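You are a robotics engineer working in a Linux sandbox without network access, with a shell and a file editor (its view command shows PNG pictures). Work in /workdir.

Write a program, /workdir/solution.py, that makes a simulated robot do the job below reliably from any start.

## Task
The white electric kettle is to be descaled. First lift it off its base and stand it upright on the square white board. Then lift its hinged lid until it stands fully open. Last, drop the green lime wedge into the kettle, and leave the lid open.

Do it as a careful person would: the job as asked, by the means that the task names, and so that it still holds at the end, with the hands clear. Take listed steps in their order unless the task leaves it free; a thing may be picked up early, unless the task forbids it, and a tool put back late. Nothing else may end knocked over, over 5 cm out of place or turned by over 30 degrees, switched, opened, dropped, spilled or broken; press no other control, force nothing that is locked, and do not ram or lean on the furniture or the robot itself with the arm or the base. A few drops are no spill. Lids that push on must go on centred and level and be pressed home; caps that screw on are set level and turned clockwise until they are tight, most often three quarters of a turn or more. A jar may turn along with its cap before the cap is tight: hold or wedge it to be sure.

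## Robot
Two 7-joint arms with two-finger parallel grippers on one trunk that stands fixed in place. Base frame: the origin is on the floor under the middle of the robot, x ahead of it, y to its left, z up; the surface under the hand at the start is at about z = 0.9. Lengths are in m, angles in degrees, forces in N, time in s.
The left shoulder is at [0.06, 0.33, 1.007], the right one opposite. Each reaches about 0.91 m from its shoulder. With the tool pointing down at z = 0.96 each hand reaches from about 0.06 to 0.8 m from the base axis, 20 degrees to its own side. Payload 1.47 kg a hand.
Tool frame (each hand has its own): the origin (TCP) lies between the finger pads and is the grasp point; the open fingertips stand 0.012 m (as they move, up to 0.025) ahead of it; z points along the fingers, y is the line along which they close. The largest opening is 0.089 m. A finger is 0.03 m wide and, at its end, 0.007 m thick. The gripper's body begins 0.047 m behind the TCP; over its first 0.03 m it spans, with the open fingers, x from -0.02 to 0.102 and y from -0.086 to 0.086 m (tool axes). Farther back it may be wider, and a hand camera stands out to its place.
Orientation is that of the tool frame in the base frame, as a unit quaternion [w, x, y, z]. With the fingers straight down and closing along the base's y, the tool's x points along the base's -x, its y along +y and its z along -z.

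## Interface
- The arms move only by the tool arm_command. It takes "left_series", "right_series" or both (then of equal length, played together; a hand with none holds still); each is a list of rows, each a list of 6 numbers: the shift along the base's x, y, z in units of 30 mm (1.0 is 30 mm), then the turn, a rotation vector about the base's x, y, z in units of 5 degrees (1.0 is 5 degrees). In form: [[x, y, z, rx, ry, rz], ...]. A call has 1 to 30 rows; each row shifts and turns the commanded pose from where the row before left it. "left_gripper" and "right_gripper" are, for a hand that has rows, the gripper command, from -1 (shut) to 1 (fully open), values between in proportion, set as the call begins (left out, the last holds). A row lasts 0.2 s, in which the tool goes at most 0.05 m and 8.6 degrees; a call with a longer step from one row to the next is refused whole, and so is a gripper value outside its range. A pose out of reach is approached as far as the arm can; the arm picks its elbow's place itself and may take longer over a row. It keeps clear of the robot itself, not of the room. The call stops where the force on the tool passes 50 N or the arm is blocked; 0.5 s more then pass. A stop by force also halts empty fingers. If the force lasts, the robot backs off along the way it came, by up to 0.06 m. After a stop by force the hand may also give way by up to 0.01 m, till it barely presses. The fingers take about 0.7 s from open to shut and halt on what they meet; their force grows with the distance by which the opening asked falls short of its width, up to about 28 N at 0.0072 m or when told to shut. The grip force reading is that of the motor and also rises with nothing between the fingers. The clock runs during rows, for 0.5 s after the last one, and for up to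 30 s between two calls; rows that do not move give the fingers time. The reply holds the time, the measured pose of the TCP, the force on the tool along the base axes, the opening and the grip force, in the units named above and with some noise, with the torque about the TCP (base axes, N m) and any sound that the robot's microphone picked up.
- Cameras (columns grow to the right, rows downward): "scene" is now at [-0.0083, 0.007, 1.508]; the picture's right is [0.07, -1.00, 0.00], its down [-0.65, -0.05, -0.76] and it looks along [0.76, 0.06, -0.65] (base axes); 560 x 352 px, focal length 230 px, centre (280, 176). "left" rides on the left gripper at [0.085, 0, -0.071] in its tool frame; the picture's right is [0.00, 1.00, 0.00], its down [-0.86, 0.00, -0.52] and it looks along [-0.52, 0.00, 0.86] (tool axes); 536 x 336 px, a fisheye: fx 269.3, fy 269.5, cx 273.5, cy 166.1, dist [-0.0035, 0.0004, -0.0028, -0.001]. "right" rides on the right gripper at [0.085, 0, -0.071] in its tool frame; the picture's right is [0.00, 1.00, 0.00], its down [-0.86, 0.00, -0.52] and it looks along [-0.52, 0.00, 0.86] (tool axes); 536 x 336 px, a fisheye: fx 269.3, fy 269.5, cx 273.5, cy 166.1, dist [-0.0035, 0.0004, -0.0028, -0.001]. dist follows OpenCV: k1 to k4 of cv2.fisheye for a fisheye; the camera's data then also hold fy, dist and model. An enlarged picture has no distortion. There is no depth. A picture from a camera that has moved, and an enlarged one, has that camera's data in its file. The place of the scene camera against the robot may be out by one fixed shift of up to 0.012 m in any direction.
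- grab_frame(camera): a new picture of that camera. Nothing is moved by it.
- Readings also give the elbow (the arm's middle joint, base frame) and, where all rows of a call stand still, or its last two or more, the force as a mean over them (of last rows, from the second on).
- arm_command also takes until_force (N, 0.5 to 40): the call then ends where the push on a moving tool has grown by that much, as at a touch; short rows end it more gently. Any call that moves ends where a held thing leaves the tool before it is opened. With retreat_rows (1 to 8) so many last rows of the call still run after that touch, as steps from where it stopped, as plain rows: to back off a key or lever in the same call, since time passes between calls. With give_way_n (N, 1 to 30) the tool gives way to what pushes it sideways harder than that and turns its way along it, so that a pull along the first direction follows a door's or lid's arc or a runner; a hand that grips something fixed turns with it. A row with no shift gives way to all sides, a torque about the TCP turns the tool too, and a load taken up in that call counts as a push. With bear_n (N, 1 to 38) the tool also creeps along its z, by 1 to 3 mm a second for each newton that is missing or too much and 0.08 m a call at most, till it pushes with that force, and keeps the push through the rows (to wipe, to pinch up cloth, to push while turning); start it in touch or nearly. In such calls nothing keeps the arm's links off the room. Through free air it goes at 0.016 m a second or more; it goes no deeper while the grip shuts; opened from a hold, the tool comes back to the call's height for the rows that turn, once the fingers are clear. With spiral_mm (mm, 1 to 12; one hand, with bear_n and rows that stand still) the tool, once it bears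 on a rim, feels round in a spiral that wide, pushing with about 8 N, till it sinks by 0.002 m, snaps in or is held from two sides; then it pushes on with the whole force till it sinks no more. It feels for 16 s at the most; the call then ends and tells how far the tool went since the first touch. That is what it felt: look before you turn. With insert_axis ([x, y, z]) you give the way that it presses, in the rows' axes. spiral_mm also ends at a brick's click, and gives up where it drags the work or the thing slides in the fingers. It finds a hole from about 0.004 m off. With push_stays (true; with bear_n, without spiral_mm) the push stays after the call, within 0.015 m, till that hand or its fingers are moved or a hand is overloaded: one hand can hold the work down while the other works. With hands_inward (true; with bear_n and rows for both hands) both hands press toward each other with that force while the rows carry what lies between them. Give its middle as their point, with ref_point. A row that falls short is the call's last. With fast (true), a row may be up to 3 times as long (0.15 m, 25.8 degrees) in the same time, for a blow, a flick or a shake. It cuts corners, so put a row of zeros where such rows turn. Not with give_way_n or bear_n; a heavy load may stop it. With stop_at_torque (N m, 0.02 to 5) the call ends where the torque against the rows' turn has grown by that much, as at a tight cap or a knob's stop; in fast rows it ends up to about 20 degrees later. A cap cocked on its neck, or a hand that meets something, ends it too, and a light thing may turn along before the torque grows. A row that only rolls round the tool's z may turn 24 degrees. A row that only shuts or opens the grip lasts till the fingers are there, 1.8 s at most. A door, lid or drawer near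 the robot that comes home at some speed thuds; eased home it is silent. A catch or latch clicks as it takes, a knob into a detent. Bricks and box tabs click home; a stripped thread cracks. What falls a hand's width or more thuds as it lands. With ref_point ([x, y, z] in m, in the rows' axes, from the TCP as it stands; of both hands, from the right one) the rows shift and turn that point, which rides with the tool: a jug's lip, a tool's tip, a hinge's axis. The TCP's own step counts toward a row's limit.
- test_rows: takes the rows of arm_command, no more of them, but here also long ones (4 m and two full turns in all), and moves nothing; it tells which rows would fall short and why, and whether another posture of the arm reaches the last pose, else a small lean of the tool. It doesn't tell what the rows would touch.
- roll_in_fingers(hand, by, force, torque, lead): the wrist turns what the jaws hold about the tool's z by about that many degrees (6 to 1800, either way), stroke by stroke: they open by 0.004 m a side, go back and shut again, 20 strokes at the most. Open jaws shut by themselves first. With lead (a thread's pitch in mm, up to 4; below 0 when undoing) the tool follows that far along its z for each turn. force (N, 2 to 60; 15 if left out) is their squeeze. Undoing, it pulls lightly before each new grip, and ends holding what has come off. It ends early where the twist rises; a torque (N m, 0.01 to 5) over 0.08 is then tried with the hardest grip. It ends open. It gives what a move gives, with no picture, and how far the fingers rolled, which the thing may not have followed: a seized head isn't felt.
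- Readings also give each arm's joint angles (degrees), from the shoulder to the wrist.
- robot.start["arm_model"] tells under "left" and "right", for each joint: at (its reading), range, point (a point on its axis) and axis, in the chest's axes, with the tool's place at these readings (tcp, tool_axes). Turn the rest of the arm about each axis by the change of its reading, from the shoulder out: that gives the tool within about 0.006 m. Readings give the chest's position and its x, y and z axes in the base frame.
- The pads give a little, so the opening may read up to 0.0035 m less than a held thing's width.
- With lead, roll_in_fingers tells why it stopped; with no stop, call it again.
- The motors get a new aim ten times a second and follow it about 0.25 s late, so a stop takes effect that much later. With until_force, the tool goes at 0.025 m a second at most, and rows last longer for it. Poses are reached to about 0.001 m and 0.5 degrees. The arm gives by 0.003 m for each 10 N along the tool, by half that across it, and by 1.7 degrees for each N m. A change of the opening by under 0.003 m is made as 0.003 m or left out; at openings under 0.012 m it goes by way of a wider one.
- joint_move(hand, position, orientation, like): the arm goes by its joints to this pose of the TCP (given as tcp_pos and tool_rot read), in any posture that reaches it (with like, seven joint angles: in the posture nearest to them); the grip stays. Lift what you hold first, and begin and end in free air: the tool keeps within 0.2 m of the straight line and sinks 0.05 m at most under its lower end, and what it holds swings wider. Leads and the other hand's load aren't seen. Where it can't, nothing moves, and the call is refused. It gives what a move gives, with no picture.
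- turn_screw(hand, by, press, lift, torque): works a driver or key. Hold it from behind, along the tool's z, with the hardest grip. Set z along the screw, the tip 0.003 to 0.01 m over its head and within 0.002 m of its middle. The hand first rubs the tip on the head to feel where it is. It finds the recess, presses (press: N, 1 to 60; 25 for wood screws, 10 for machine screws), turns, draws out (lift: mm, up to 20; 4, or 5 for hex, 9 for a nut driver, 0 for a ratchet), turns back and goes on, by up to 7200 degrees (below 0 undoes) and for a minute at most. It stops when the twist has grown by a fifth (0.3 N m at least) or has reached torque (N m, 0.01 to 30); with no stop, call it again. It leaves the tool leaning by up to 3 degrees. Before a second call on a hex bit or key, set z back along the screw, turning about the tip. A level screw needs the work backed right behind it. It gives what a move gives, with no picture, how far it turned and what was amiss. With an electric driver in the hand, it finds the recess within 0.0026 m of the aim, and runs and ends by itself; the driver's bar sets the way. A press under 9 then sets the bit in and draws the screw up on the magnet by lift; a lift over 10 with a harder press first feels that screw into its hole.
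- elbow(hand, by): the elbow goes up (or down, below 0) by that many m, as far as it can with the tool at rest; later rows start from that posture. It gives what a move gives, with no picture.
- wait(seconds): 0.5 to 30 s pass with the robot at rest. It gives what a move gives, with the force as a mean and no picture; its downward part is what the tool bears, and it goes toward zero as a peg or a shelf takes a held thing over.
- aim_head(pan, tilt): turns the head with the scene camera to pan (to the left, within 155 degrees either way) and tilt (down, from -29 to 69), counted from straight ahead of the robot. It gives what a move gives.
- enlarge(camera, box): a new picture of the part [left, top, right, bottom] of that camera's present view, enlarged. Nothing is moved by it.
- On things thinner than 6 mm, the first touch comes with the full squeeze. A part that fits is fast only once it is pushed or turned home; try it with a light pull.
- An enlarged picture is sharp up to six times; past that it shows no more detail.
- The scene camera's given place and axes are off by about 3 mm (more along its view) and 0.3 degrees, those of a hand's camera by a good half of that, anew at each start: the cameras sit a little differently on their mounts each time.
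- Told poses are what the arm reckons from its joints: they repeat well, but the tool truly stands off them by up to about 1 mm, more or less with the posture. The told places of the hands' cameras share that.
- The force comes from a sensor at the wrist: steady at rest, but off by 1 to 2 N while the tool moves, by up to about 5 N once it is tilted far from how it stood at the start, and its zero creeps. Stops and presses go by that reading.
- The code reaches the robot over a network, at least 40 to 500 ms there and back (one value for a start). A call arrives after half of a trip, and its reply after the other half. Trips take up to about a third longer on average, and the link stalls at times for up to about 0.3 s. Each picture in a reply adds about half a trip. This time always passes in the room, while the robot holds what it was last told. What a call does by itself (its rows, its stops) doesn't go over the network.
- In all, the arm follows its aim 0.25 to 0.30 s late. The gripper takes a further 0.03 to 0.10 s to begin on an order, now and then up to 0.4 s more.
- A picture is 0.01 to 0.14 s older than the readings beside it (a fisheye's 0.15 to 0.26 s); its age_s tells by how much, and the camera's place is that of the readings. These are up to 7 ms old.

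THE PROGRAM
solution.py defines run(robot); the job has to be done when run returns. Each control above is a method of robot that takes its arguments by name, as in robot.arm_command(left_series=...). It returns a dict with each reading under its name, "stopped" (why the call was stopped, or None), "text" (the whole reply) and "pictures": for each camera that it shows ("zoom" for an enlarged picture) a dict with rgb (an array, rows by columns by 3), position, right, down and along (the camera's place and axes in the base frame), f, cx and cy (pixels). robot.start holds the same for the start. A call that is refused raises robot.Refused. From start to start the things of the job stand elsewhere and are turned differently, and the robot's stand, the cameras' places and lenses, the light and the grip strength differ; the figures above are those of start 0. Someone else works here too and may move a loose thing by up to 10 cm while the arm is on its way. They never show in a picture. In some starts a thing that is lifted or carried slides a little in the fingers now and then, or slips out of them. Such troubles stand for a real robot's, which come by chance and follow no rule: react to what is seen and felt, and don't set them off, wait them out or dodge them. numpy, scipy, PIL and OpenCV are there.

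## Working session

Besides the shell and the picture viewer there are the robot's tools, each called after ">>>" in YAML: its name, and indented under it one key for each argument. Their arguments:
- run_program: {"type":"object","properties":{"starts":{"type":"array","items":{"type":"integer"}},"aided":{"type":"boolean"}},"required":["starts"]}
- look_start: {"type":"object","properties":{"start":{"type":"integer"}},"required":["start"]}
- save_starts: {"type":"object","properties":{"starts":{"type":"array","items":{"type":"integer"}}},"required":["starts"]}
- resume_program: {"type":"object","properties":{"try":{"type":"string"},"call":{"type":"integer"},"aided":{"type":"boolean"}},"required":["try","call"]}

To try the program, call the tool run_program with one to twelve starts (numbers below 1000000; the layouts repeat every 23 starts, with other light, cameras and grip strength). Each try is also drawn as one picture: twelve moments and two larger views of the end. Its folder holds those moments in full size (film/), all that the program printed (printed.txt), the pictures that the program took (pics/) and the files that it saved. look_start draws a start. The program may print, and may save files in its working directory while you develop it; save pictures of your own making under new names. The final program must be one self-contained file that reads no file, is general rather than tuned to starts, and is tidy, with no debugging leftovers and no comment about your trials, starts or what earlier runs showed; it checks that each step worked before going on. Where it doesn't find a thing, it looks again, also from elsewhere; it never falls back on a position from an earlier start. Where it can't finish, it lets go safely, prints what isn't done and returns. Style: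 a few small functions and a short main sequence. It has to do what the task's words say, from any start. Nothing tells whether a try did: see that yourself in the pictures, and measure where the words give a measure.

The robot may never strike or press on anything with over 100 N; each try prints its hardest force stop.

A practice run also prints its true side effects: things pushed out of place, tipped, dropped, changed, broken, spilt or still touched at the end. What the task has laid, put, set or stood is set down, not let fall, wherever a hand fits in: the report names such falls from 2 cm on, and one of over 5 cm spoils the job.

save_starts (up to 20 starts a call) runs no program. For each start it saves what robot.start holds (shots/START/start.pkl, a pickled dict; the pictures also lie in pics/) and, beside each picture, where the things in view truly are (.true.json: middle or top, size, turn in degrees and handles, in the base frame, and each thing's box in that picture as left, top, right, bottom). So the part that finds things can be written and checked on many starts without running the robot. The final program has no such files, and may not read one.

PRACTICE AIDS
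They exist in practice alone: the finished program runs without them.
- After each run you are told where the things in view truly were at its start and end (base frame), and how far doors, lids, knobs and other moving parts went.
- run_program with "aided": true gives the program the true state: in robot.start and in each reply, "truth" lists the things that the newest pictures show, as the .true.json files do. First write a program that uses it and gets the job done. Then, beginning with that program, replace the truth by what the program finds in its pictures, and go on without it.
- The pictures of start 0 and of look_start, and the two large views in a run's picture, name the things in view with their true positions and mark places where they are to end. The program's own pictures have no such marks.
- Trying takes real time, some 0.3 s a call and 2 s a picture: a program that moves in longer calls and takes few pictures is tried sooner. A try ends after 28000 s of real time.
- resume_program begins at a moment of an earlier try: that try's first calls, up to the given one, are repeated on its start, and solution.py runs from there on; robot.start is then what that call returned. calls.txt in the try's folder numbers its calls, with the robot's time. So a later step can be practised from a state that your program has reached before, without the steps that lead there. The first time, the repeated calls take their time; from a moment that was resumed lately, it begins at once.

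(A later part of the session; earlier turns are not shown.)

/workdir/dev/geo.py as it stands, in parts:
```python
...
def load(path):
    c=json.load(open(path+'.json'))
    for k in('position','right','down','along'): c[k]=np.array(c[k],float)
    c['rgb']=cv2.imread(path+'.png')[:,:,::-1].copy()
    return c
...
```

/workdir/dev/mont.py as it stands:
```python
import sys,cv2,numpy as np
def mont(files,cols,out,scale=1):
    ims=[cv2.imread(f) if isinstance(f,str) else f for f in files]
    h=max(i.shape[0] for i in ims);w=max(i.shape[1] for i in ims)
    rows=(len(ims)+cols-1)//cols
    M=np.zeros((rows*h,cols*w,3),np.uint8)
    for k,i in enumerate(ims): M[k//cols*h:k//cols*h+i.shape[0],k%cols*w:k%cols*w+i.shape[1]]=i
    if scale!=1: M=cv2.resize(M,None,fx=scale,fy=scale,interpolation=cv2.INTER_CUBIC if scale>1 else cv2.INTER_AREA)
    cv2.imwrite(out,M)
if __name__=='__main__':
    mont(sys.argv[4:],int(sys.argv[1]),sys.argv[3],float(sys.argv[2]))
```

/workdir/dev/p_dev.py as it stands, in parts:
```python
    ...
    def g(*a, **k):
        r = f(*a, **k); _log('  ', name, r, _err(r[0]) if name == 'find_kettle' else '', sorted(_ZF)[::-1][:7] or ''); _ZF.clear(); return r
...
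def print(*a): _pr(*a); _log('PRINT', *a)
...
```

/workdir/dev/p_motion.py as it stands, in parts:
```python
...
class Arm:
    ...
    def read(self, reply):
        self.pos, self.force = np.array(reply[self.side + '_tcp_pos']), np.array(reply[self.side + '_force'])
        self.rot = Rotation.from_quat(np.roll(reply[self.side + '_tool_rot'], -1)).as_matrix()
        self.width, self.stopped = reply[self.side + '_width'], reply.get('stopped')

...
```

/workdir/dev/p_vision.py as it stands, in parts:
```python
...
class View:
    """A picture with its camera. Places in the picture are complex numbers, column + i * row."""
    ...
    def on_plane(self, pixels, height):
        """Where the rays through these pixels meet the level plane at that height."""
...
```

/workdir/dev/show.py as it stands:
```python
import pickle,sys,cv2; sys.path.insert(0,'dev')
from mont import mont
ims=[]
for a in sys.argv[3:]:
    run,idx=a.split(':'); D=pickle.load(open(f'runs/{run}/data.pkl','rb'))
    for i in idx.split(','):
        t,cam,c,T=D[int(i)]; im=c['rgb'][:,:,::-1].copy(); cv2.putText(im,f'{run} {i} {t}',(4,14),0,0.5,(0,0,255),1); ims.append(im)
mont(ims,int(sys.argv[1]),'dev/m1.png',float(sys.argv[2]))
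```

>>> run_program:
  starts: [15,17,18,24,25,27,29,31,33,35,36,38]
  aided: true

```text
start 15: the program ran to its end; ended at 204 s after 133 calls; force stops 0; side effects: none; picture: runs/012_start15/film.png
truly, at the start (base frame, m): electric kettle middle [0.804, -0.318, 1.017], turned -117.0 degrees; pineapple board middle [0.43, -0.03, 0.906], turned -90.0 degrees; kettle lid middle [0.815, -0.299, 1.116], turned to -0.0 degrees (shut 0.0, open 85.0); lime wedge middle [0.539, 0.362, 0.911], turned 28.0 degrees; urn spigot middle [0.585, 0.006, 1.08], turned to 0.0 degrees (shut 0.0, open 60.0); urn lid middle [0.715, -0.095, 1.285], turned -128.0 degrees
truly, at the end (base frame, m): electric kettle middle [0.425, -0.053, 1.011], turned -81.0 degrees; pineapple board middle [0.43, -0.03, 0.906], turned -90.0 degrees; kettle lid middle [0.428, -0.069, 1.16], turned to 84.9 degrees (shut 0.0, open 85.0); blender lid middle [0.753, -0.496, 1.267], turned -98.0 degrees; blender dial middle [0.671, -0.457, 0.974], turned to 0.0 degrees (shut 0.0, open 90.0); blender jar middle [0.749, -0.52, 1.139], turned -98.0 degrees; blender rotor middle [0.753, -0.496, 1.052], turned to -0.0 degrees (shut 0.0, open 360.0)
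truly, parts that move: kettle lid turns from 0 (shut) to 85 (open) degrees: -0 at the start, -0 to 85 on the way, 84.9 at the end; urn spigot turns from 0 (shut) to 60 (open) degrees: 0 at the start, 0 to 0 on the way, 0 at the end; blender dial turns from 0 (shut) to 90 (open) degrees: 0 at the start, 0 to 0 on the way, 0 at the end; blender rotor turns from 0 (shut) to 360 (open) degrees: 0 at the start, 0 to 0 on the way, -0 at the end; kettle switch turns from 0 (shut) to 14 (open) degrees: 0 at the start, 0 to 0 on the way, 0 at the end; urn switch turns from -12 (shut) to 12 (open) degrees: -12 at the start, -12 to -12 on the way, -12 at the end
Done.

start 17: the program ran to its end; ended at 220 s after 127 calls; force stops 0; side effects: none; picture: runs/012_start17/film.png
truly, at the start (base frame, m): electric kettle middle [0.804, -0.318, 1.017], turned -117.0 degrees; pineapple board middle [0.43, -0.03, 0.906], turned -90.0 degrees; kettle lid middle [0.815, -0.299, 1.116], turned to -0.0 degrees (shut 0.0, open 85.0); lime wedge middle [0.716, 0.297, 0.911], turned 138.0 degrees; urn spigot middle [0.585, 0.006, 1.08], turned to 0.0 degrees (shut 0.0, open 60.0); urn lid middle [0.715, -0.095, 1.285], turned -128.0 degrees
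truly, at the end (base frame, m): electric kettle middle [0.435, -0.052, 1.011], turned -87.0 degrees; pineapple board middle [0.43, -0.03, 0.906], turned -90.0 degrees; kettle lid middle [0.436, -0.069, 1.16], turned to 85.0 degrees (shut 0.0, open 85.0); blender lid middle [0.753, -0.496, 1.267], turned -98.0 degrees; blender dial middle [0.671, -0.457, 0.974], turned to 0.0 degrees (shut 0.0, open 90.0); blender jar middle [0.749, -0.52, 1.139], turned -98.0 degrees; blender rotor middle [0.753, -0.496, 1.052], turned to 0.0 degrees (shut 0.0, open 360.0)
truly, parts that move: kettle lid turns from 0 (shut) to 85 (open) degrees: -0 at the start, -0 to 85 on the way, 85 at the end; urn spigot turns from 0 (shut) to 60 (open) degrees: 0 at the start, 0 to 0 on the way, 0 at the end; blender dial turns from 0 (shut) to 90 (open) degrees: 0 at the start, 0 to 0 on the way, 0 at the end; blender rotor turns from 0 (shut) to 360 (open) degrees: 0 at the start, 0 to 0 on the way, 0 at the end; kettle switch turns from 0 (shut) to 14 (open) degrees: 0 at the start, 0 to 0 on the way, 0 at the end; urn switch turns from -12 (shut) to 12 (open) degrees: -12 at the start, -12 to -12 on the way, -12 at the end
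Done.

start 18: the program ran to its end; ended at 233 s after 119 calls; force stops 0; side effects: none; picture: runs/012_start18/film.png
truly, at the start (base frame, m): electric kettle middle [0.804, -0.318, 1.017], turned -117.0 degrees; pineapple board middle [0.43, -0.03, 0.906], turned -90.0 degrees; kettle lid middle [0.815, -0.299, 1.116], turned to -0.0 degrees (shut 0.0, open 85.0); lime wedge middle [0.463, 0.464, 0.911], turned 65.0 degrees; urn spigot middle [0.585, 0.006, 1.08], turned to 0.0 degrees (shut 0.0, open 60.0); urn lid middle [0.715, -0.095, 1.285], turned -128.0 degrees
truly, at the end (base frame, m): electric kettle middle [0.427, -0.06, 1.011], turned -82.0 degrees; pineapple board middle [0.43, -0.03, 0.906], turned -90.0 degrees; kettle lid middle [0.429, -0.076, 1.16], turned to 84.3 degrees (shut 0.0, open 85.0); blender lid middle [0.753, -0.496, 1.267], turned -98.0 degrees; blender dial middle [0.671, -0.457, 0.974], turned to 0.0 degrees (shut 0.0, open 90.0); blender jar middle [0.749, -0.52, 1.139], turned -98.0 degrees; blender rotor middle [0.753, -0.496, 1.052], turned to 0.0 degrees (shut 0.0, open 360.0)
truly, parts that move: kettle lid turns from 0 (shut) to 85 (open) degrees: -0 at the start, -0 to 85 on the way, 84.3 at the end; urn spigot turns from 0 (shut) to 60 (open) degrees: 0 at the start, 0 to 0 on the way, 0 at the end; blender dial turns from 0 (shut) to 90 (open) degrees: 0 at the start, 0 to 0 on the way, 0 at the end; blender rotor turns from 0 (shut) to 360 (open) degrees: 0 at the start, 0 to 0 on the way, 0 at the end; kettle switch turns from 0 (shut) to 14 (open) degrees: 0 at the start, 0 to 0 on the way, 0 at the end; urn switch turns from -12 (shut) to 12 (open) degrees: -12 at the start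, -12 to -12 on the way, -12 at the end
Done.

start 24: the program ran to its end; ended at 492 s after 256 calls; force stops 0; side effects: none; picture: runs/012_start24/film.png
truly, at the start (base frame, m): electric kettle middle [0.804, -0.318, 1.017], turned -117.0 degrees; pineapple board middle [0.43, -0.03, 0.906], turned -90.0 degrees; kettle lid middle [0.815, -0.299, 1.116], turned to -0.0 degrees (shut 0.0, open 85.0); lime wedge middle [0.493, 0.392, 0.911], turned 176.0 degrees; urn spigot middle [0.585, 0.006, 1.08], turned to 0.0 degrees (shut 0.0, open 60.0); urn lid middle [0.715, -0.095, 1.285], turned -128.0 degrees
truly, at the end (base frame, m): electric kettle middle [0.437, -0.06, 1.011], turned -84.0 degrees; pineapple board middle [0.43, -0.03, 0.906], turned -90.0 degrees; kettle lid middle [0.438, -0.076, 1.16], turned to 84.2 degrees (shut 0.0, open 85.0); lime wedge middle [0.643, 0.221, 0.907], turned -178.0 degrees; blender lid middle [0.753, -0.496, 1.267], turned -98.0 degrees; blender dial middle [0.671, -0.457, 0.974], turned to 0.0 degrees (shut 0.0, open 90.0); blender jar middle [0.749, -0.52, 1.139], turned -98.0 degrees; blender rotor middle [0.753, -0.496, 1.052], turned to 0.0 degrees (shut 0.0, open 360.0)
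truly, parts that move: kettle lid turns from 0 (shut) to 85 (open) degrees: -0 at the start, -0 to 85 on the way, 84.2 at the end; urn spigot turns from 0 (shut) to 60 (open) degrees: 0 at the start, 0 to 0 on the way, 0 at the end; blender dial turns from 0 (shut) to 90 (open) degrees: 0 at the start, 0 to 0 on the way, 0 at the end; blender rotor turns from 0 (shut) to 360 (open) degrees: 0 at the start, 0 to 0 on the way, 0 at the end; kettle switch turns from 0 (shut) to 14 (open) degrees: 0 at the start, 0 to 0 on the way, 0 at the end; urn switch turns from -12 (shut) to 12 (open) degrees: -12 at the start, -12 to -12 on the way, -12 at the end
Setback: the left hand did not get where it was sent
Setback: the lime wedge is not where it was seen
Setback: the lime wedge is not where it was seen
Setback: the lime wedge is not where it was seen
Setback: the lime wedge is not where it was seen
Setback: the lime wedge is not where it was seen
Setback: the lime wedge is not where it was seen
Setback: the lime wedge is not where it was seen
Not done: lime wedge in the kettle

start 25: the program ran to its end; ended at 241 s after 121 calls; force stops 0; side effects: none; picture: runs/012_start25/film.png
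truly, at the start (base frame, m): electric kettle middle [0.804, -0.318, 1.017], turned -117.0 degrees; pineapple board middle [0.43, -0.03, 0.906], turned -90.0 degrees; kettle lid middle [0.815, -0.299, 1.116], turned to -0.0 degrees (shut 0.0, open 85.0); lime wedge middle [0.497, 0.494, 0.911], turned 158.0 degrees; urn spigot middle [0.585, 0.006, 1.08], turned to 0.0 degrees (shut 0.0, open 60.0); urn lid middle [0.715, -0.095, 1.285], turned -128.0 degrees
truly, at the end (base frame, m): electric kettle middle [0.431, -0.06, 1.011], turned -83.0 degrees; pineapple board middle [0.43, -0.03, 0.906], turned -90.0 degrees; kettle lid middle [0.433, -0.077, 1.16], turned to 84.9 degrees (shut 0.0, open 85.0); blender lid middle [0.753, -0.496, 1.267], turned -98.0 degrees; blender dial middle [0.671, -0.457, 0.974], turned to 0.0 degrees (shut 0.0, open 90.0); blender jar middle [0.749, -0.52, 1.139], turned -98.0 degrees; blender rotor middle [0.753, -0.496, 1.052], turned to 0.0 degrees (shut 0.0, open 360.0)
truly, parts that move: kettle lid turns from 0 (shut) to 85 (open) degrees: -0 at the start, -0 to 85 on the way, 84.9 at the end; urn spigot turns from 0 (shut) to 60 (open) degrees: 0 at the start, 0 to 0 on the way, 0 at the end; blender dial turns from 0 (shut) to 90 (open) degrees: 0 at the start, 0 to 0 on the way, 0 at the end; blender rotor turns from 0 (shut) to 360 (open) degrees: 0 at the start, 0 to 0 on the way, 0 at the end; kettle switch turns from 0 (shut) to 14 (open) degrees: 0 at the start, 0 to 0 on the way, 0 at the end; urn switch turns from -12 (shut) to 12 (open) degrees: -12 at the start, -12 to -12 on the way, -12 at the end
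Done.

start 27: the program ran to its end; ended at 212 s after 119 calls; force stops 0; side effects: none; picture: runs/012_start27/film.png
truly, at the start (base frame, m): electric kettle middle [0.804, -0.318, 1.017], turned -117.0 degrees; pineapple board middle [0.43, -0.03, 0.906], turned -90.0 degrees; kettle lid middle [0.815, -0.299, 1.116], turned to -0.0 degrees (shut 0.0, open 85.0); lime wedge middle [0.487, 0.333, 0.911], turned -146.0 degrees; urn spigot middle [0.585, 0.006, 1.08], turned to 0.0 degrees (shut 0.0, open 60.0); urn lid middle [0.715, -0.095, 1.285], turned -128.0 degrees
truly, at the end (base frame, m): electric kettle middle [0.435, -0.06, 1.011], turned -85.0 degrees; pineapple board middle [0.43, -0.03, 0.906], turned -90.0 degrees; kettle lid middle [0.436, -0.077, 1.16], turned to 84.3 degrees (shut 0.0, open 85.0); blender lid middle [0.753, -0.496, 1.267], turned -98.0 degrees; blender dial middle [0.671, -0.457, 0.974], turned to 0.0 degrees (shut 0.0, open 90.0); blender jar middle [0.749, -0.52, 1.139], turned -98.0 degrees; blender rotor middle [0.753, -0.496, 1.052], turned to 0.0 degrees (shut 0.0, open 360.0)
truly, parts that move: kettle lid turns from 0 (shut) to 85 (open) degrees: -0 at the start, -0 to 85 on the way, 84.3 at the end; urn spigot turns from 0 (shut) to 60 (open) degrees: 0 at the start, 0 to 0 on the way, 0 at the end; blender dial turns from 0 (shut) to 90 (open) degrees: 0 at the start, 0 to 0 on the way, 0 at the end; blender rotor turns from 0 (shut) to 360 (open) degrees: 0 at the start, 0 to 0 on the way, 0 at the end; kettle switch turns from 0 (shut) to 14 (open) degrees: 0 at the start, 0 to 0 on the way, 0 at the end; urn switch turns from -12 (shut) to 12 (open) degrees: -12 at the start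, -12 to -12 on the way, -12 at the end
Done.

start 29: the program ran to its end; ended at 473 s after 293 calls; force stops 0; side effects: none; picture: runs/012_start29/film.png
truly, at the start (base frame, m): electric kettle middle [0.804, -0.318, 1.017], turned -117.0 degrees; pineapple board middle [0.406, -0.032, 0.906], turned 1.0 degrees; kettle lid middle [0.815, -0.299, 1.116], turned to -0.0 degrees (shut 0.0, open 85.0); lime wedge middle [0.473, 0.197, 0.911], turned 87.0 degrees; urn spigot middle [0.585, 0.006, 1.08], turned to 0.0 degrees (shut 0.0, open 60.0); urn lid middle [0.715, -0.095, 1.285], turned -128.0 degrees
truly, at the end (base frame, m): electric kettle middle [0.404, -0.054, 1.011], turned -89.0 degrees; pineapple board middle [0.406, -0.032, 0.906], turned 1.0 degrees; kettle lid middle [0.405, -0.07, 1.16], turned to 84.0 degrees (shut 0.0, open 85.0); blender lid middle [0.753, -0.496, 1.267], turned -98.0 degrees; blender dial middle [0.671, -0.457, 0.974], turned to 0.0 degrees (shut 0.0, open 90.0); blender jar middle [0.749, -0.52, 1.139], turned -98.0 degrees; blender rotor middle [0.753, -0.496, 1.052], turned to 0.0 degrees (shut 0.0, open 360.0)
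truly, parts that move: kettle lid turns from 0 (shut) to 85 (open) degrees: -0 at the start, -0 to 85 on the way, 84 at the end; urn spigot turns from 0 (shut) to 60 (open) degrees: 0 at the start, 0 to 0 on the way, 0 at the end; blender dial turns from 0 (shut) to 90 (open) degrees: 0 at the start, 0 to 0 on the way, 0 at the end; blender rotor turns from 0 (shut) to 360 (open) degrees: 0 at the start, 0 to 0 on the way, 0 at the end; kettle switch turns from 0 (shut) to 14 (open) degrees: 0 at the start, 0 to 0 on the way, 0 at the end; urn switch turns from -12 (shut) to 12 (open) degrees: -12 at the start, -12 to -12 on the way, -12 at the end
Done.

start 31: the program ran to its end; ended at 191 s after 119 calls; force stops 0; side effects: none; picture: runs/012_start31/film.png
truly, at the start (base frame, m): electric kettle middle [0.854, -0.318, 1.017], turned -117.0 degrees; pineapple board middle [0.48, -0.03, 0.906], turned -90.0 degrees; kettle lid middle [0.865, -0.299, 1.116], turned to -0.0 degrees (shut 0.0, open 85.0); lime wedge middle [0.527, 0.187, 0.911], turned -123.0 degrees; urn spigot middle [0.635, 0.006, 1.08], turned to 0.0 degrees (shut 0.0, open 60.0)
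truly, at the end (base frame, m): electric kettle middle [0.48, -0.056, 1.011], turned -86.0 degrees; pineapple board middle [0.48, -0.03, 0.906], turned -90.0 degrees; kettle lid middle [0.481, -0.073, 1.16], turned to 84.1 degrees (shut 0.0, open 85.0)
truly, parts that move: kettle lid turns from 0 (shut) to 85 (open) degrees: -0 at the start, -0 to 85 on the way, 84.1 at the end; urn spigot turns from 0 (shut) to 60 (open) degrees: 0 at the start, 0 to 0 on the way, 0 at the end; blender rotor turns from 0 (shut) to 360 (open) degrees: 0 at the start, 0 to 0 on the way, 0 at the end; blender dial turns from 0 (shut) to 90 (open) degrees: 0 at the start, 0 to 0 on the way, 0 at the end; kettle switch turns from 0 (shut) to 14 (open) degrees: 0 at the start, 0 to 0 on the way, 0 at the end; urn switch turns from -12 (shut) to 12 (open) degrees: -12 at the start, -12 to -12 on the way, -12 at the end
Done.

start 33: the program ran to its end; ended at 212 s after 121 calls; force stops 0; side effects: none; picture: runs/012_start33/film.png
truly, at the start (base frame, m): electric kettle middle [0.804, -0.368, 1.017], turned -117.0 degrees; pineapple board middle [0.43, -0.08, 0.906], turned -90.0 degrees; kettle lid middle [0.815, -0.349, 1.116], turned to -0.0 degrees (shut 0.0, open 85.0); lime wedge middle [0.686, 0.272, 0.911], turned 142.0 degrees; urn spigot middle [0.585, -0.044, 1.08], turned to 0.0 degrees (shut 0.0, open 60.0); urn lid middle [0.715, -0.145, 1.285], turned -128.0 degrees
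truly, at the end (base frame, m): electric kettle middle [0.434, -0.112, 1.011], turned -84.0 degrees; pineapple board middle [0.43, -0.08, 0.906], turned -90.0 degrees; kettle lid middle [0.436, -0.128, 1.16], turned to 84.0 degrees (shut 0.0, open 85.0); blender lid middle [0.753, -0.546, 1.267], turned -98.0 degrees; blender dial middle [0.671, -0.507, 0.974], turned to 0.0 degrees (shut 0.0, open 90.0); blender jar middle [0.749, -0.57, 1.139], turned -98.0 degrees; kettle switch middle [0.443, -0.191, 0.934], turned to 0.0 degrees (shut 0.0, open 14.0); blender rotor middle [0.753, -0.546, 1.052], turned to 0.0 degrees (shut 0.0, open 360.0)
truly, parts that move: kettle lid turns from 0 (shut) to 85 (open) degrees: -0 at the start, -0 to 85 on the way, 84 at the end; urn spigot turns from 0 (shut) to 60 (open) degrees: 0 at the start, 0 to 0 on the way, 0 at the end; blender dial turns from 0 (shut) to 90 (open) degrees: 0 at the start, 0 to 0 on the way, 0 at the end; blender rotor turns from 0 (shut) to 360 (open) degrees: 0 at the start, 0 to 0 on the way, 0 at the end; kettle switch turns from 0 (shut) to 14 (open) degrees: 0 at the start, 0 to 0 on the way, 0 at the end; urn switch turns from -12 (shut) to 12 (open) degrees: -12 at the start, -12 to -12 on the way, -12 at the end
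Done.

start 35: the program ran to its end; ended at 242 s after 119 calls; force stops 0; side effects: none; picture: runs/012_start35/film.png
truly, at the start (base frame, m): electric kettle middle [0.804, -0.318, 1.017], turned -117.0 degrees; pineapple board middle [0.43, -0.03, 0.906], turned -90.0 degrees; kettle lid middle [0.815, -0.299, 1.116], turned to -0.0 degrees (shut 0.0, open 85.0); lime wedge middle [0.387, 0.171, 0.911], turned -93.0 degrees; urn spigot middle [0.585, 0.006, 1.08], turned to 0.0 degrees (shut 0.0, open 60.0); urn lid middle [0.715, -0.095, 1.285], turned -128.0 degrees
truly, at the end (base frame, m): electric kettle middle [0.434, -0.059, 1.011], turned -85.0 degrees; pineapple board middle [0.43, -0.03, 0.906], turned -90.0 degrees; kettle lid middle [0.436, -0.075, 1.16], turned to 84.2 degrees (shut 0.0, open 85.0); blender lid middle [0.753, -0.496, 1.267], turned -98.0 degrees; blender dial middle [0.671, -0.457, 0.974], turned to 0.0 degrees (shut 0.0, open 90.0); blender jar middle [0.749, -0.52, 1.139], turned -98.0 degrees; blender rotor middle [0.753, -0.496, 1.052], turned to 0.0 degrees (shut 0.0, open 360.0)
truly, parts that move: kettle lid turns from 0 (shut) to 85 (open) degrees: -0 at the start, -0 to 85 on the way, 84.2 at the end; urn spigot turns from 0 (shut) to 60 (open) degrees: 0 at the start, 0 to 0 on the way, 0 at the end; blender dial turns from 0 (shut) to 90 (open) degrees: 0 at the start, 0 to 0 on the way, 0 at the end; blender rotor turns from 0 (shut) to 360 (open) degrees: 0 at the start, 0 to 0 on the way, 0 at the end; kettle switch turns from 0 (shut) to 14 (open) degrees: 0 at the start, 0 to 0 on the way, 0 at the end; urn switch turns from -12 (shut) to 12 (open) degrees: -12 at the start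, -12 to -12 on the way, -12 at the end
Done.

start 36: the program ran to its end; ended at 210 s after 119 calls; force stops 0; side effects: none; picture: runs/012_start36/film.png
truly, at the start (base frame, m): electric kettle middle [0.804, -0.318, 1.017], turned -117.0 degrees; pineapple board middle [0.43, -0.03, 0.906], turned -90.0 degrees; kettle lid middle [0.816, -0.299, 1.116], turned to -0.0 degrees (shut 0.0, open 85.0); lime wedge middle [0.527, 0.188, 0.911], turned -83.0 degrees; urn spigot middle [0.585, 0.007, 1.08], turned to 0.0 degrees (shut 0.0, open 60.0); urn lid middle [0.715, -0.095, 1.285], turned -128.0 degrees
truly, at the end (base frame, m): electric kettle middle [0.434, -0.061, 1.011], turned -85.0 degrees; pineapple board middle [0.43, -0.03, 0.906], turned -90.0 degrees; kettle lid middle [0.436, -0.078, 1.16], turned to 84.5 degrees (shut 0.0, open 85.0); blender lid middle [0.753, -0.496, 1.267], turned -98.0 degrees; blender dial middle [0.671, -0.456, 0.974], turned to 0.0 degrees (shut 0.0, open 90.0); blender jar middle [0.75, -0.52, 1.139], turned -98.0 degrees; blender rotor middle [0.753, -0.496, 1.052], turned to 0.0 degrees (shut 0.0, open 360.0)
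truly, parts that move: kettle lid turns from 0 (shut) to 85 (open) degrees: -0 at the start, -0 to 85 on the way, 84.5 at the end; urn spigot turns from 0 (shut) to 60 (open) degrees: 0 at the start, 0 to 0 on the way, 0 at the end; blender dial turns from 0 (shut) to 90 (open) degrees: 0 at the start, 0 to 0 on the way, 0 at the end; blender rotor turns from 0 (shut) to 360 (open) degrees: 0 at the start, 0 to 0 on the way, 0 at the end; kettle switch turns from 0 (shut) to 14 (open) degrees: 0 at the start, 0 to 0 on the way, 0 at the end; urn switch turns from -12 (shut) to 12 (open) degrees: -12 at the start, -12 to -12 on the way, -12 at the end
Done.

start 38: the program ran to its end; ended at 208 s after 119 calls; force stops 0; side effects: none; picture: runs/012_start38/film.png
truly, at the start (base frame, m): electric kettle middle [0.804, -0.318, 1.017], turned -117.0 degrees; pineapple board middle [0.43, -0.03, 0.906], turned -90.0 degrees; kettle lid middle [0.816, -0.299, 1.116], turned to -0.0 degrees (shut 0.0, open 85.0); lime wedge middle [0.539, 0.362, 0.911], turned 28.0 degrees; urn spigot middle [0.585, 0.007, 1.08], turned to 0.0 degrees (shut 0.0, open 60.0); urn lid middle [0.715, -0.095, 1.285], turned -128.0 degrees
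truly, at the end (base frame, m): electric kettle middle [0.434, -0.064, 1.011], turned -85.0 degrees; pineapple board middle [0.43, -0.03, 0.906], turned -90.0 degrees; kettle lid middle [0.435, -0.081, 1.16], turned to 85.0 degrees (shut 0.0, open 85.0); blender lid middle [0.753, -0.496, 1.267], turned -98.0 degrees; blender dial middle [0.671, -0.456, 0.974], turned to 0.0 degrees (shut 0.0, open 90.0); blender jar middle [0.75, -0.52, 1.139], turned -98.0 degrees; blender rotor middle [0.753, -0.496, 1.052], turned to 0.0 degrees (shut 0.0, open 360.0)
truly, parts that move: kettle lid turns from 0 (shut) to 85 (open) degrees: -0 at the start, -0 to 85 on the way, 85 at the end; urn spigot turns from 0 (shut) to 60 (open) degrees: 0 at the start, 0 to 0 on the way, 0 at the end; blender dial turns from 0 (shut) to 90 (open) degrees: 0 at the start, 0 to 0 on the way, 0 at the end; blender rotor turns from 0 (shut) to 360 (open) degrees: 0 at the start, 0 to 0 on the way, 0 at the end; kettle switch turns from 0 (shut) to 14 (open) degrees: 0 at the start, 0 to 0 on the way, 0 at the end; urn switch turns from -12 (shut) to 12 (open) degrees: -12 at the start, -12 to -12 on the way, -12 at the end
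Done.
```

```bash
cd /workdir; n=$(grep -n "find_lime" runs/012_start24/log.txt | head -1 | cut -d: -f1); sed -n "$n,+48p" runs/012_start24/log.txt | grep -v "park\|board_near\|find_kettle" | cut -c1-250; echo; for s in 15 17 29; do echo == $s; grep "fit\|TRUE elec\|board_near\|find_kettle (" runs/012_start$s/log.txt | cut -c1-150 | sed -n 6,22p; done
```

```text
   find_lime [0.4987 0.3898 0.9   ]  
l 153.2 swing<pick_lime<drop_lime [0.46 0.33 1.14] F [-0.7 -0.5 -0.8] w 0.0887 0.0 q [  0 -38   0 133   0  55   0]  
l 154.8 move<pick_lime<drop_lime [0.4198 0.3791 1.0596] F [-0.1 -0.3  0. ] w 0.0887 0.0 q [ -5 -47  -2 151  -3  46   2]  
  pic 14 left pick_lime
   wedge_near (array([0.4923, 0.394 , 0.9   ]), 177.84530212849359)  
l 157.7 move<pick_lime<drop_lime [0.4124 0.3823 1.0601] F [-0.2 -0.2 -0.4] w 0.0887 0.0 q [ -6 -48  -2 152  -3  46   2]  
l 159.5 move<pick_lime<drop_lime [0.4927 0.3938 0.9659] F [-0.3 -0.4 -0.1] w 0.0464 0.1 q [ -1  -6  -7 124  -1  62 -10]  
  pic 15 left pick_lime
   wedge_near (array([0.4927, 0.3939, 0.9   ]), 177.78852431777116)  
l 162.4 move<pick_lime<drop_lime [0.4932 0.3938 0.9511] F [-0.3 -0.1 -0.1] w 0.0464 0.1 q [ -2  -5  -7 125  -1  60 -10]  
l 165.7 move<pick_lime<drop_lime [0.4934 0.3941 0.9232] F [-0.7 -0.4  0.6] w 0.0464 0.0 q [ -2  -3  -7 128   0  55 -10] stopped in row 12 (left hand): the force on the tool changed by as much as was asked; the commanded pose now l 
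l 166.8 move<pick_lime<drop_lime [0.4933 0.3942 0.9253] F [-0.1 -0.3 -0.1] w 0.0461 0.2 q [ -2  -3  -7 128   0  56 -10]  
l 169.0 grip<pick_lime<drop_lime [0.4934 0.3942 0.9253] F [-0.3 -0.2 -0.1] w 0.0219 28.0 q [ -2  -3  -7 128   0  56 -10]  
l 170.5 move<pick_lime<drop_lime [0.493  0.3941 0.9655] F [-0.2 -0.4 -0.8] w 0.0219 27.8 q [ -2  -6  -7 124  -1  62 -10]  
l 172.3 move<pick_lime<drop_lime [0.4133 0.3826 1.0589] F [ 0.3 -0.5 -0.2] w 0.0219 27.8 q [ -5 -48  -3 152  -3  46   2]  
l 176.0 move<drop_lime<g [0.4094 0.1318 1.1882] F [-0.2 -0.2 -0.9] w 0.018 27.5 q [ 57 -38 -35 124  22  64 -66]  
l 177.6 move<drop_lime<g [0.4182 0.0439 1.1876] F [-0.1  0.  -0.4] w 0.0 23.6 q [ 64 -29 -32 121  27  55 -62] stopped in row 4 (left hand): the held thing left the tool; the commanded pose is now the measured one ['heard: thud']
l 179.1 move<drop_lime<g [0.4079 0.133  1.1868] F [-0.2 -0.4 -0.4] w 0.0 22.6 q [ 57 -39 -35 125  22  64 -66]  
l 182.8 move<drop_lime<g [0.4146 0.3811 1.0603] F [-0.1 -0.7 -0.1] w 0.0 22.4 q [ -6 -48  -2 151  -2  47   2]  
PRINT Setback: the left hand did not get where it was sent
l 184.1 settle<let_go [0.414  0.3818 1.0601] F [-0.2 -0.4  0. ] w 0.0 22.5 q [ -6 -48  -2 151  -2  47   2]  
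l 186.2 grip<back_off<let_go [0.414  0.3818 1.06  ] F [-0.1 -0.4  0. ] w 0.0219 0.1 q [ -6 -48  -2 151  -2  47   2]  
l 188.4 move<back_off<let_go [0.3652 0.3753 1.1474] F [ 0.  -0.4 -0.3] w 0.0219 0.0 q [ -6 -56  -2 141  -2  66   1]  
r 189.8 settle<let_go [ 0.3502 -0.4801  1.2396] F [ 0.8 -0.2 -0.1] w 0.0887 0.0 q [-17 -57 -10 133   3  60 -17]  
   TRUE lime wedge [0.493, 0.392, 0.911] -> [0.643, 0.221, 0.907] -178.0 134
  pic 18 scene <genexpr>
   find_lime [0.6575 0.2186 0.9   ]  
l 211.7 swing<pick_lime<drop_lime [0.4601 0.3294 1.1397] F [-0.3 -0.1 -0.2] w 0.0887 0.0 q [  0 -38   0 133   0  55   0]  
l 213.9 move<pick_lime<drop_lime [0.5784 0.2337 1.0601] F [ 0.   0.  -0.5] w 0.0887 0.1 q [  5 -11   5 125   1  36  -1]  
  pic 19 left pick_lime
   wedge_near (array([0.6471, 0.2277, 0.9   ]), -179.44858005850176)  
l 216.7 move<pick_lime<drop_lime [0.5689 0.2421 1.0599] F [0.3 0.  0. ] w 0.0887 0.1 q [  5 -14   4 128   2  36  -2]  
l 219.4 move<pick_lime<drop_lime [0.647  0.2282 0.9671] F [-0.2 -0.2  0.1] w 0.0456 0.1 q [ 6 25  6 84 -2 71 12]  
  pic 20 left pick_lime
PRINT Setback: the lime wedge is not where it was seen
l 222.5 settle<let_go [0.6467 0.2278 0.9667] F [-0.4 -0.1  0. ] w 0.0456 0.0 q [ 6 25  6 84 -2 71 12]  
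l 224.8 move<back_off<let_go [0.6453 0.2276 1.0662] F [-0.4  0.2 -0.2] w 0.0456 0.1 q [ 6 25  6 67 -2 88 12]  
r 226.1 settle<let_go [ 0.3502 -0.4801  1.2396] F [ 0.8 -0.5 -0.2] w 0.0887 0.0 q [-17 -57 -10 133   3  60 -17]  

== 15
   TRUE electric kettle [0.804, -0.318, 1.017] -> [0.464, -0.307, 1.059] -127.0 10
   fit [  0.4691  -0.2718   0.9622 233.243    3.3742  -6.5954] 0.43 step [ 2.8  7.3  3.  -8.9  3.4 -6.6] err [-2.1 -0.1 -1.1 -0.1 -0.9  2.3]
   board_near (array([ 0.4262, -0.0291,  0.912 , -0.1899,  0.    ,  0.    ]), 0.8170146426854863)  
   TRUE electric kettle [0.464, -0.307, 1.059] -> [0.431, -0.054, 1.027] -84.0 7
   fit [  0.4149  -0.0332   0.9279 -84.3472  -0.986   -6.8156] 0.53 step [-11.3  -4.1  -2.1   0.7  -1.   -6.8] err [-1.2 -3.1 -0.8 -0.2 -0.9  0.4]
   board_near (array([ 0.4262, -0.0283,  0.912 , -0.3187,  0.    ,  0.    ]), 0.5940431525208324)  
   TRUE electric kettle [0.431, -0.054, 1.027] -> [0.421, -0.054, 1.028] -80.0 4
   fit [  0.4125  -0.0329   0.9276 -79.3226  -0.3476  -2.7498] 0.51 step [-13.7  -4.6  -2.4   5.7  -0.3  -2.7] err [ 2.8 -2.9 -1.7  0.9 -0.4  1.3]
   board_near (array([ 0.4259, -0.0285,  0.912 , -0.3268,  0.    ,  0.    ]), 0.591787458127681)  
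   TRUE electric kettle [0.421, -0.054, 1.028] -> [0.423, -0.052, 1.031] -84.0 3
   fit [  0.4134  -0.0303   0.9307 -83.8571  -0.631   -2.8519] 0.55 step [-12.5  -1.8   0.7   1.1  -0.6  -2.9] err [-1.5 -3.4 -1.6 -0.2 -0.8  0.2]
   board_near (array([ 0.4259, -0.0286,  0.912 , 89.7695,  0.    ,  0.    ]), 0.5888299901174193)  
   TRUE electric kettle [0.423, -0.052, 1.031] -> [0.426, -0.053, 1.028] -83.0 2
   fit [  0.419   -0.0302   0.928  -82.9365  -0.1086  -1.5076] 0.53 step [-6.9 -1.6 -2.   2.1 -0.1 -1.5] err [-0.6 -2.8 -1.3 -0.3 -0.5  0.3]
   board_near (array([ 0.426 , -0.0288,  0.912 , -0.4681,  0.    ,  0.    ]), 0.5832934774457719)  
   TRUE electric kettle [0.426, -0.053, 1.028] -> [0.426, -0.053, 1.011] -81.0 0
   board_near (array([ 0.4238, -0.0344,  0.912 ,  0.0517,  0.    ,  0.    ]), 0.5402378072120058)  [(0.61, 280), (0.61, 279), (0.61, 279), (0.45, 20),
== 17
   TRUE electric kettle [0.804, -0.318, 1.017] -> [0.476, -0.309, 1.047] -127.0 8
   fit [  0.4776  -0.2705   0.9517 232.4783   1.7484  -7.1051] 0.47 step [ 1.9  7.9 -5.8 -9.8  1.7 -7.1] err [-5.2  8.1  2.1 -0.2  0.1  0.5]
   board_near (array([ 0.4249, -0.027 ,  0.912 , -0.2178,  0.    ,  0.    ]), 0.7694213825316714)  
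   TRUE electric kettle [0.476, -0.309, 1.047] -> [0.434, -0.055, 1.028] -84.0 7
   fit [  0.4184  -0.0314   0.9304 -84.4247  -1.333   -6.4844] 0.57 step [-6.5 -4.5  0.4  0.6 -1.3 -6.5] err [-1.6  0.6  1.  -0.3 -0.6  0.2]
   board_near (array([ 0.4246, -0.0263,  0.912 , -0.4251,  0.    ,  0.    ]), 0.5430802929235177)  
   TRUE electric kettle [0.434, -0.055, 1.028] -> [0.419, -0.056, 1.027] -80.0 4
   fit [  0.4105  -0.0327   0.9274 -79.8388  -0.9252  -2.9495] 0.54 step [-14.1  -6.4  -2.6   5.2  -0.9  -2.9] err [ 2.5  0.7 -0.5  0.8 -0.1  1.2]
   board_near (array([ 0.4247, -0.0262,  0.912 , -0.3523,  0.    ,  0.    ]), 0.5609587403786905)  
   TRUE electric kettle [0.419, -0.056, 1.027] -> [0.423, -0.053, 1.029] -84.0 3
   fit [  0.4149  -0.0279   0.9303 -84.006   -0.6901  -2.4913] 0.54 step [-9.8 -1.7  0.3  1.  -0.7 -2.5] err [-0.1  0.9  0.3 -0.4 -0.4  0.5]
   board_near (array([ 0.4246, -0.0262,  0.912 , -0.4059,  0.    ,  0.    ]), 0.5493174267330769)  
   TRUE electric kettle [0.423, -0.053, 1.029] -> [0.436, -0.053, 1.011] -88.0 0
   board_near (array([ 0.4322, -0.03  ,  0.912 ,  0.237 ,  0.    ,  0.    ]), 0.5216412777273784)  [(0.66, 273), (0.66, 273), (0.66, 273), (0.65, 273)
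   find_kettle (array([  0.4355,  -0.0289,   0.912 , 272.7353,   0.    ,   0.    ]), 0, True) [ 0.5 -1.8 -0.1  0.5 -0.2  0. ] 
   fit [  0.4364  -0.0272   0.9135 271.6735   0.2457   0.5215] 0.53 step [ 1.   1.6  1.5 -1.1  0.2  0.5] err [ 1.5 -0.1  1.4 -0.6  0.   0.6]
   board_near (array([ 0.4322, -0.0299,  0.912 ,  0.2218,  0.    ,  0.    ]), 0.5403538191573367)  [(0.52, 274), (0.52, 274), (0.52, 273), (0.46, 21),
== 29
   TRUE electric kettle [0.804, -0.318, 1.017] -> [0.431, -0.306, 1.056] -118.0 2
   fit [  0.4416  -0.2774   0.9603 240.8852   0.413   -0.7867] 0.53 step [ 1.4  3.1  4.7 -1.6  0.4 -0.8] err [-1.2  3.4  2.7 -1.  -0.9  0. ]
   board_near (array([ 0.4071, -0.0329,  0.912 ,  0.8131,  0.    ,  0.    ]), 0.7850284189057481)  
   TRUE electric kettle [0.431, -0.306, 1.056] -> [0.414, -0.063, 1.026] -84.0 1
   fit [  0.4145  -0.0373   0.9282 -83.4397   0.5919   0.5399] 0.52 step [ 7.4 -4.4 -1.8  1.6  0.6  0.5] err [ 2.8 -0.8  0.9  0.7 -0.   0.3]
   board_near (array([ 0.4071, -0.0323,  0.912 ,  0.982 ,  0.    ,  0.    ]), 0.5486992024126613)  
   TRUE electric kettle [0.414, -0.063, 1.026] -> [0.415, -0.064, 1.011] -86.0 0
   board_near (array([ 0.3985, -0.0304,  0.912 ,  0.8308,  0.    ,  0.    ]), 0.536145702016057)  [(0.66, 275), (0.66, 275), (0.65, 275), (0.5, 14), (
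   find_kettle (array([  0.4045,  -0.0386,   0.912 , 274.6604,   0.    ,   0.    ]), 0, True) [-8.7 -0.4 -0.1  0.3 -0.2 -0.1] 
   fit [  0.4151  -0.0409   0.9108 273.6987   0.2705   0.6684] 0.5 step [10.5 -2.3 -1.2 -1.   0.3  0.7] err [ 1.8 -2.7 -1.3 -0.7  0.1  0.5]
   board_near (array([ 0.4335, -0.0304,  0.912 ,  0.5857,  0.    ,  0.    ]), 0.3637621261799616)  [(0.53, 276), (0.53, 276), (0.52, 276), (0.48, 16),
   find_kettle (array([  0.4051,  -0.0399,   0.914 , 275.605 ,  -0.524 ,  -0.575 ]), 84, False) [-6.5 -1.9  1.8 -0.1 -0.8 -0.7] 
   fit [  0.4124  -0.0429   0.9101 274.9375  -0.4916  -0.0586] 0.47 step [ 7.4 -3.  -3.9 -0.7  0.   0.5] err [ 0.8 -4.8 -2.  -0.7 -0.8 -0.2]
   fit [  0.414   -0.0429   0.9107 274.3757  -0.4042   0.5251] 0.41 step [ 1.6 -0.   0.6 -0.6  0.1  0.6] err [ 2.4 -4.9 -1.4 -1.3 -0.7  0.4]
   fit [  0.4125  -0.0422   0.9123 274.6476  -0.0083   0.3809] 0.32 step [-1.5  0.7  1.6  0.3  0.4 -0.1] err [ 0.9 -4.1  0.1 -1.  -0.3  0.3]
   TRUE electric kettle [0.414, -0.064, 1.011] -> [0.415, -0.05, 1.053] -84.0 2
   fit [  0.4173  -0.0284   0.9455 279.8148   0.5578  -0.2349] 0.47 step [ 3.3 -0.5 -5.2  5.4  0.6 -0.2] err [ 6.3 -6.5 -9.2  4.  -1.1  0.4]
```

```bash
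cd /workdir && for d in runs/011_* runs/012_*; do echo -n "$(basename $d | cut -c10-): "; grep -A14 "grip<pick_lime" $d/log.txt | grep "^l " | head -6 | sed 's/.* w \([0-9.]*\) \([0-9.]*\) .*/\1/' | tr '\n' ' '; grep "grip<pick_lime" $d/log.txt | head -1 | sed 's/.* w [0-9.]* \([0-9.]*\) .*/ N=\1/' | tr '\n' ' '; grep "TRUE lime" $d/log.txt | head -1 | awk '{print $(NF-1),$NF}'; done; python3 dev/show.py 3 1.05 012_start24:15,19,20 012_start36:15,16 012_start29:12
```

```text
10: 0.0213 0.0213 0.0213 0.0213 0.0213 0.0213  N=24.9 -84.0 48
11: 0.0217 0.0217 0.0217 0.0217 0.0217 0.0217  N=27.9 -85.0 48
12: 0.022 0.022 0.0164 0.0156 0.0156 0.0156  N=20.4 96.0 49
13: 0.0216 0.0216 0.0212 0.0212 0.0212 0.0212  N=27.7 95.0 48
14: 0.0221 0.0221 0.0221 0.0221 0.0221 0.0221  N=28.3 96.0 48
16: 0.0215 0.0215 0.0215 0.0215 0.0215 0.0215  N=27.6 -83.0 48
21: 0.0215 0.0215 0.0215 0.0215 0.0215 0.0215  N=28.3 -80.0 48
22: 0.0216 0.0216 0.0216 0.0216 0.0216 0.0216  N=28.6 -85.0 48
5: 0.0216 0.0216 0.0216 0.0216 0.0216 0.0216  N=27.1 99.0 48
8: 0.022 0.022 0.022 0.022 0.022 0.022  N=26.2 94.0 48
15: 0.0216 0.0216 0.0216 0.0216 0.0216 0.0216  N=25.9 -81.0 48
17: 0.0211 0.0211 0.0211 0.0211 0.0211 0.0211  N=27.6 -86.0 49
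18: 0.0216 0.0216 0.0211 0.0211 0.0211 0.0211  N=28.0 -82.0 48
24: 0.0219 0.0219 0.0219 0.018 0.0 0.0  N=28.0 -178.0 134
25: 0.0218 0.0218 0.0218 0.0218 0.0218 0.0218  N=21.4 -83.0 48
27: 0.0211 0.0211 0.0208 0.0208 0.0203 0.0168  N=27.7 94.0 48
29: 0.022 0.022 0.022 0.022 0.022 0.022  N=28.0 -89.0 48
31: 0.0205 0.0205 0.0205 0.0205 0.0205 0.0205  N=27.6 94.0 48
33: 0.022 0.022 0.022 0.022 0.022 0.022  N=21.2 -83.0 48
35: 0.0211 0.0207 0.0207 0.0207 0.0207 0.0207  N=27.8 96.0 48
36: 0.0216 0.0216 0.0216 0.0216 0.0216 0.0216  N=27.4 95.0 48
38: 0.0218 0.0218 0.0218 0.0218 0.0218 0.0218  N=28.0 -85.0 48
```

View /workdir/dev/m1.png

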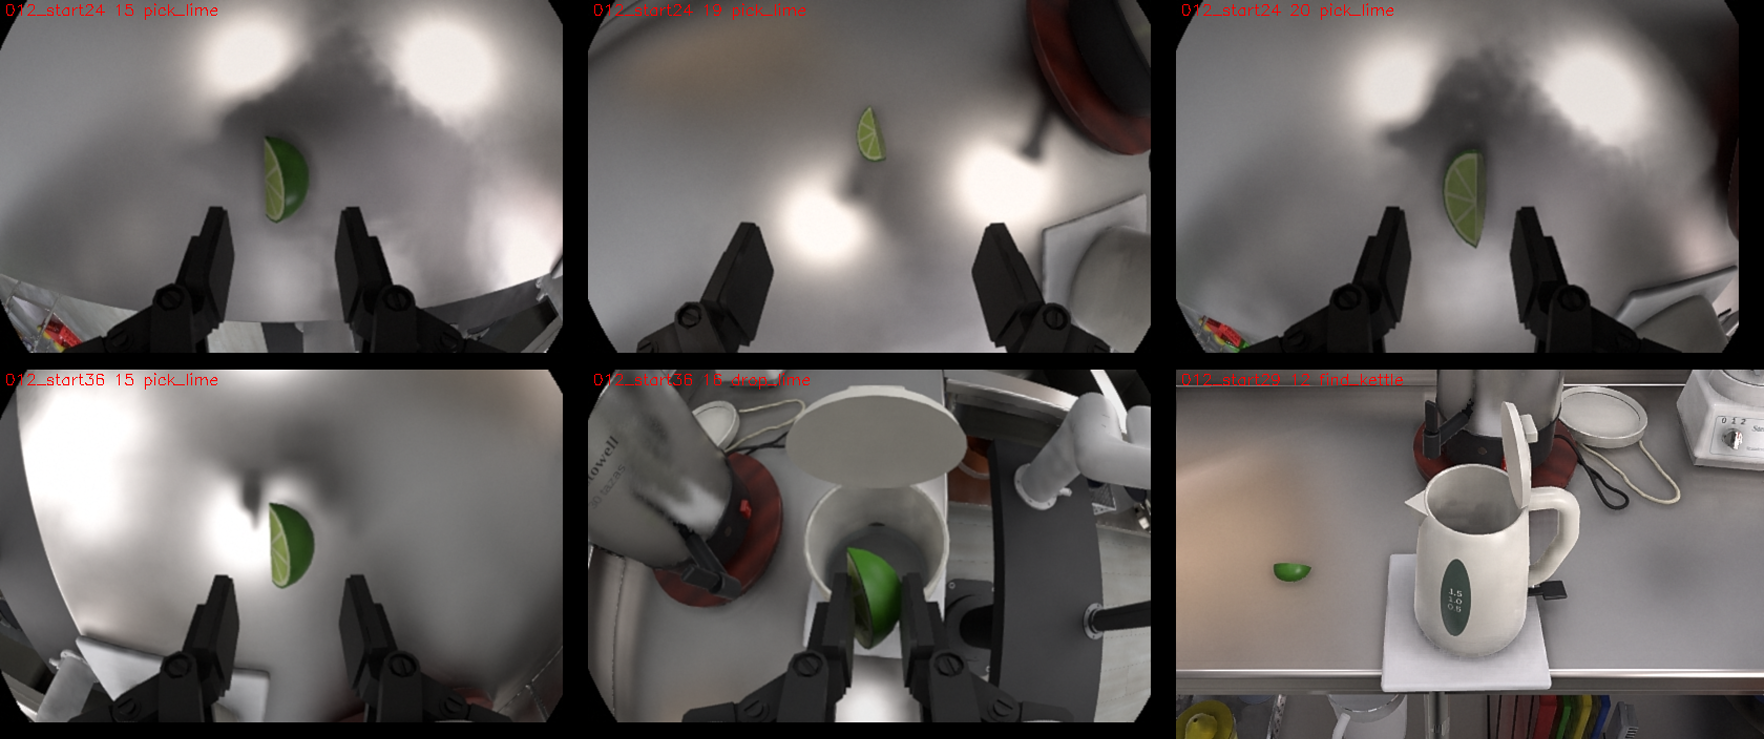

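```bash
cd /workdir && python3 - <<'E'
import pickle,numpy as np,cv2
exec(open('dev/p_vision.py').read()+open('dev/p_motion.py').read())
np.set_printoptions(precision=4,suppress=True)
D=pickle.load(open('runs/012_start24/data.pkl','rb'))
for i in (15,18,19,20):
    v=View({'pictures':{'z':D[i][2]}},'z')
    logs=np.log(cv2.GaussianBlur(v.rgb.astype(np.float32),(3,3),0)+8)
    r,b=logs[...,1]-logs[...,0],logs[...,1]-logs[...,2]; print(i,'med',np.median(r),np.median(b)); r=r-np.median(r); b=b-np.median(b); g=(r+b)/2
    n,lab=cv2.connectedComponents(cv2.medianBlur(np.uint8(g>0.1),3))
    for l in range(1,n):
        p=np.nonzero(lab==l)
        if len(p[0])>30:
            P=v.on_plane(p[1]+1j*p[0],0.906)[:,:2]; w=np.linalg.eigh(np.cov(P.T))[1]; lo,hi=np.percentile(P@w,[1,99],axis=0)
            print('  ',len(p[0]),g[p].max(),r[p].mean(),b[p].mean(),w@(lo+hi)/2,hi-lo)
E
```

```text
15 med -0.030809402 -0.0017738342
   2817 0.6952907 0.25085172 0.513868 [0.4927 0.3939] [0.0235 0.0536]
   66 0.36299968 -0.08365598 0.53630793 [0.0876 0.8936] [0.0287 0.0828]
18 med 0.024815083 -0.03351736
   162 0.19721413 -0.021872886 0.288649 [385771.2235 118766.0132] [  1217.6046 807263.1299]
   63 0.22470117 0.30582094 0.019487176 [12.9741 12.2208] [ 0.1404 13.9172]
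   113 0.318686 0.041109495 0.34025747 [1.9343 0.9852] [0.114  0.3925]
   110 0.29643822 0.025577614 0.3065838 [1.8104 1.1438] [0.0787 0.4244]
   56 0.13345122 0.1699642 0.055710904 [ 0.4815 -0.0294] [0.0219 0.0548]
   676 0.58839774 -0.04146317 0.7522657 [0.258  0.2402] [0.0619 0.0912]
   366 0.57395375 0.031240908 0.6276115 [ 0.2659 -0.1403] [0.0348 0.0895]
19 med -0.040724277 0.02158308
   1050 0.4045241 0.09536934 0.3812662 [0.6471 0.2277] [0.0225 0.0494]
20 med -0.036927223 0.0068285465
   2914 0.392856 0.09697154 0.32630894 [0.6328 0.2269] [0.0228 0.0655]
   250 0.83243656 0.18768181 0.4870118 [0.2289 0.6992] [0.0641 0.2244]
```

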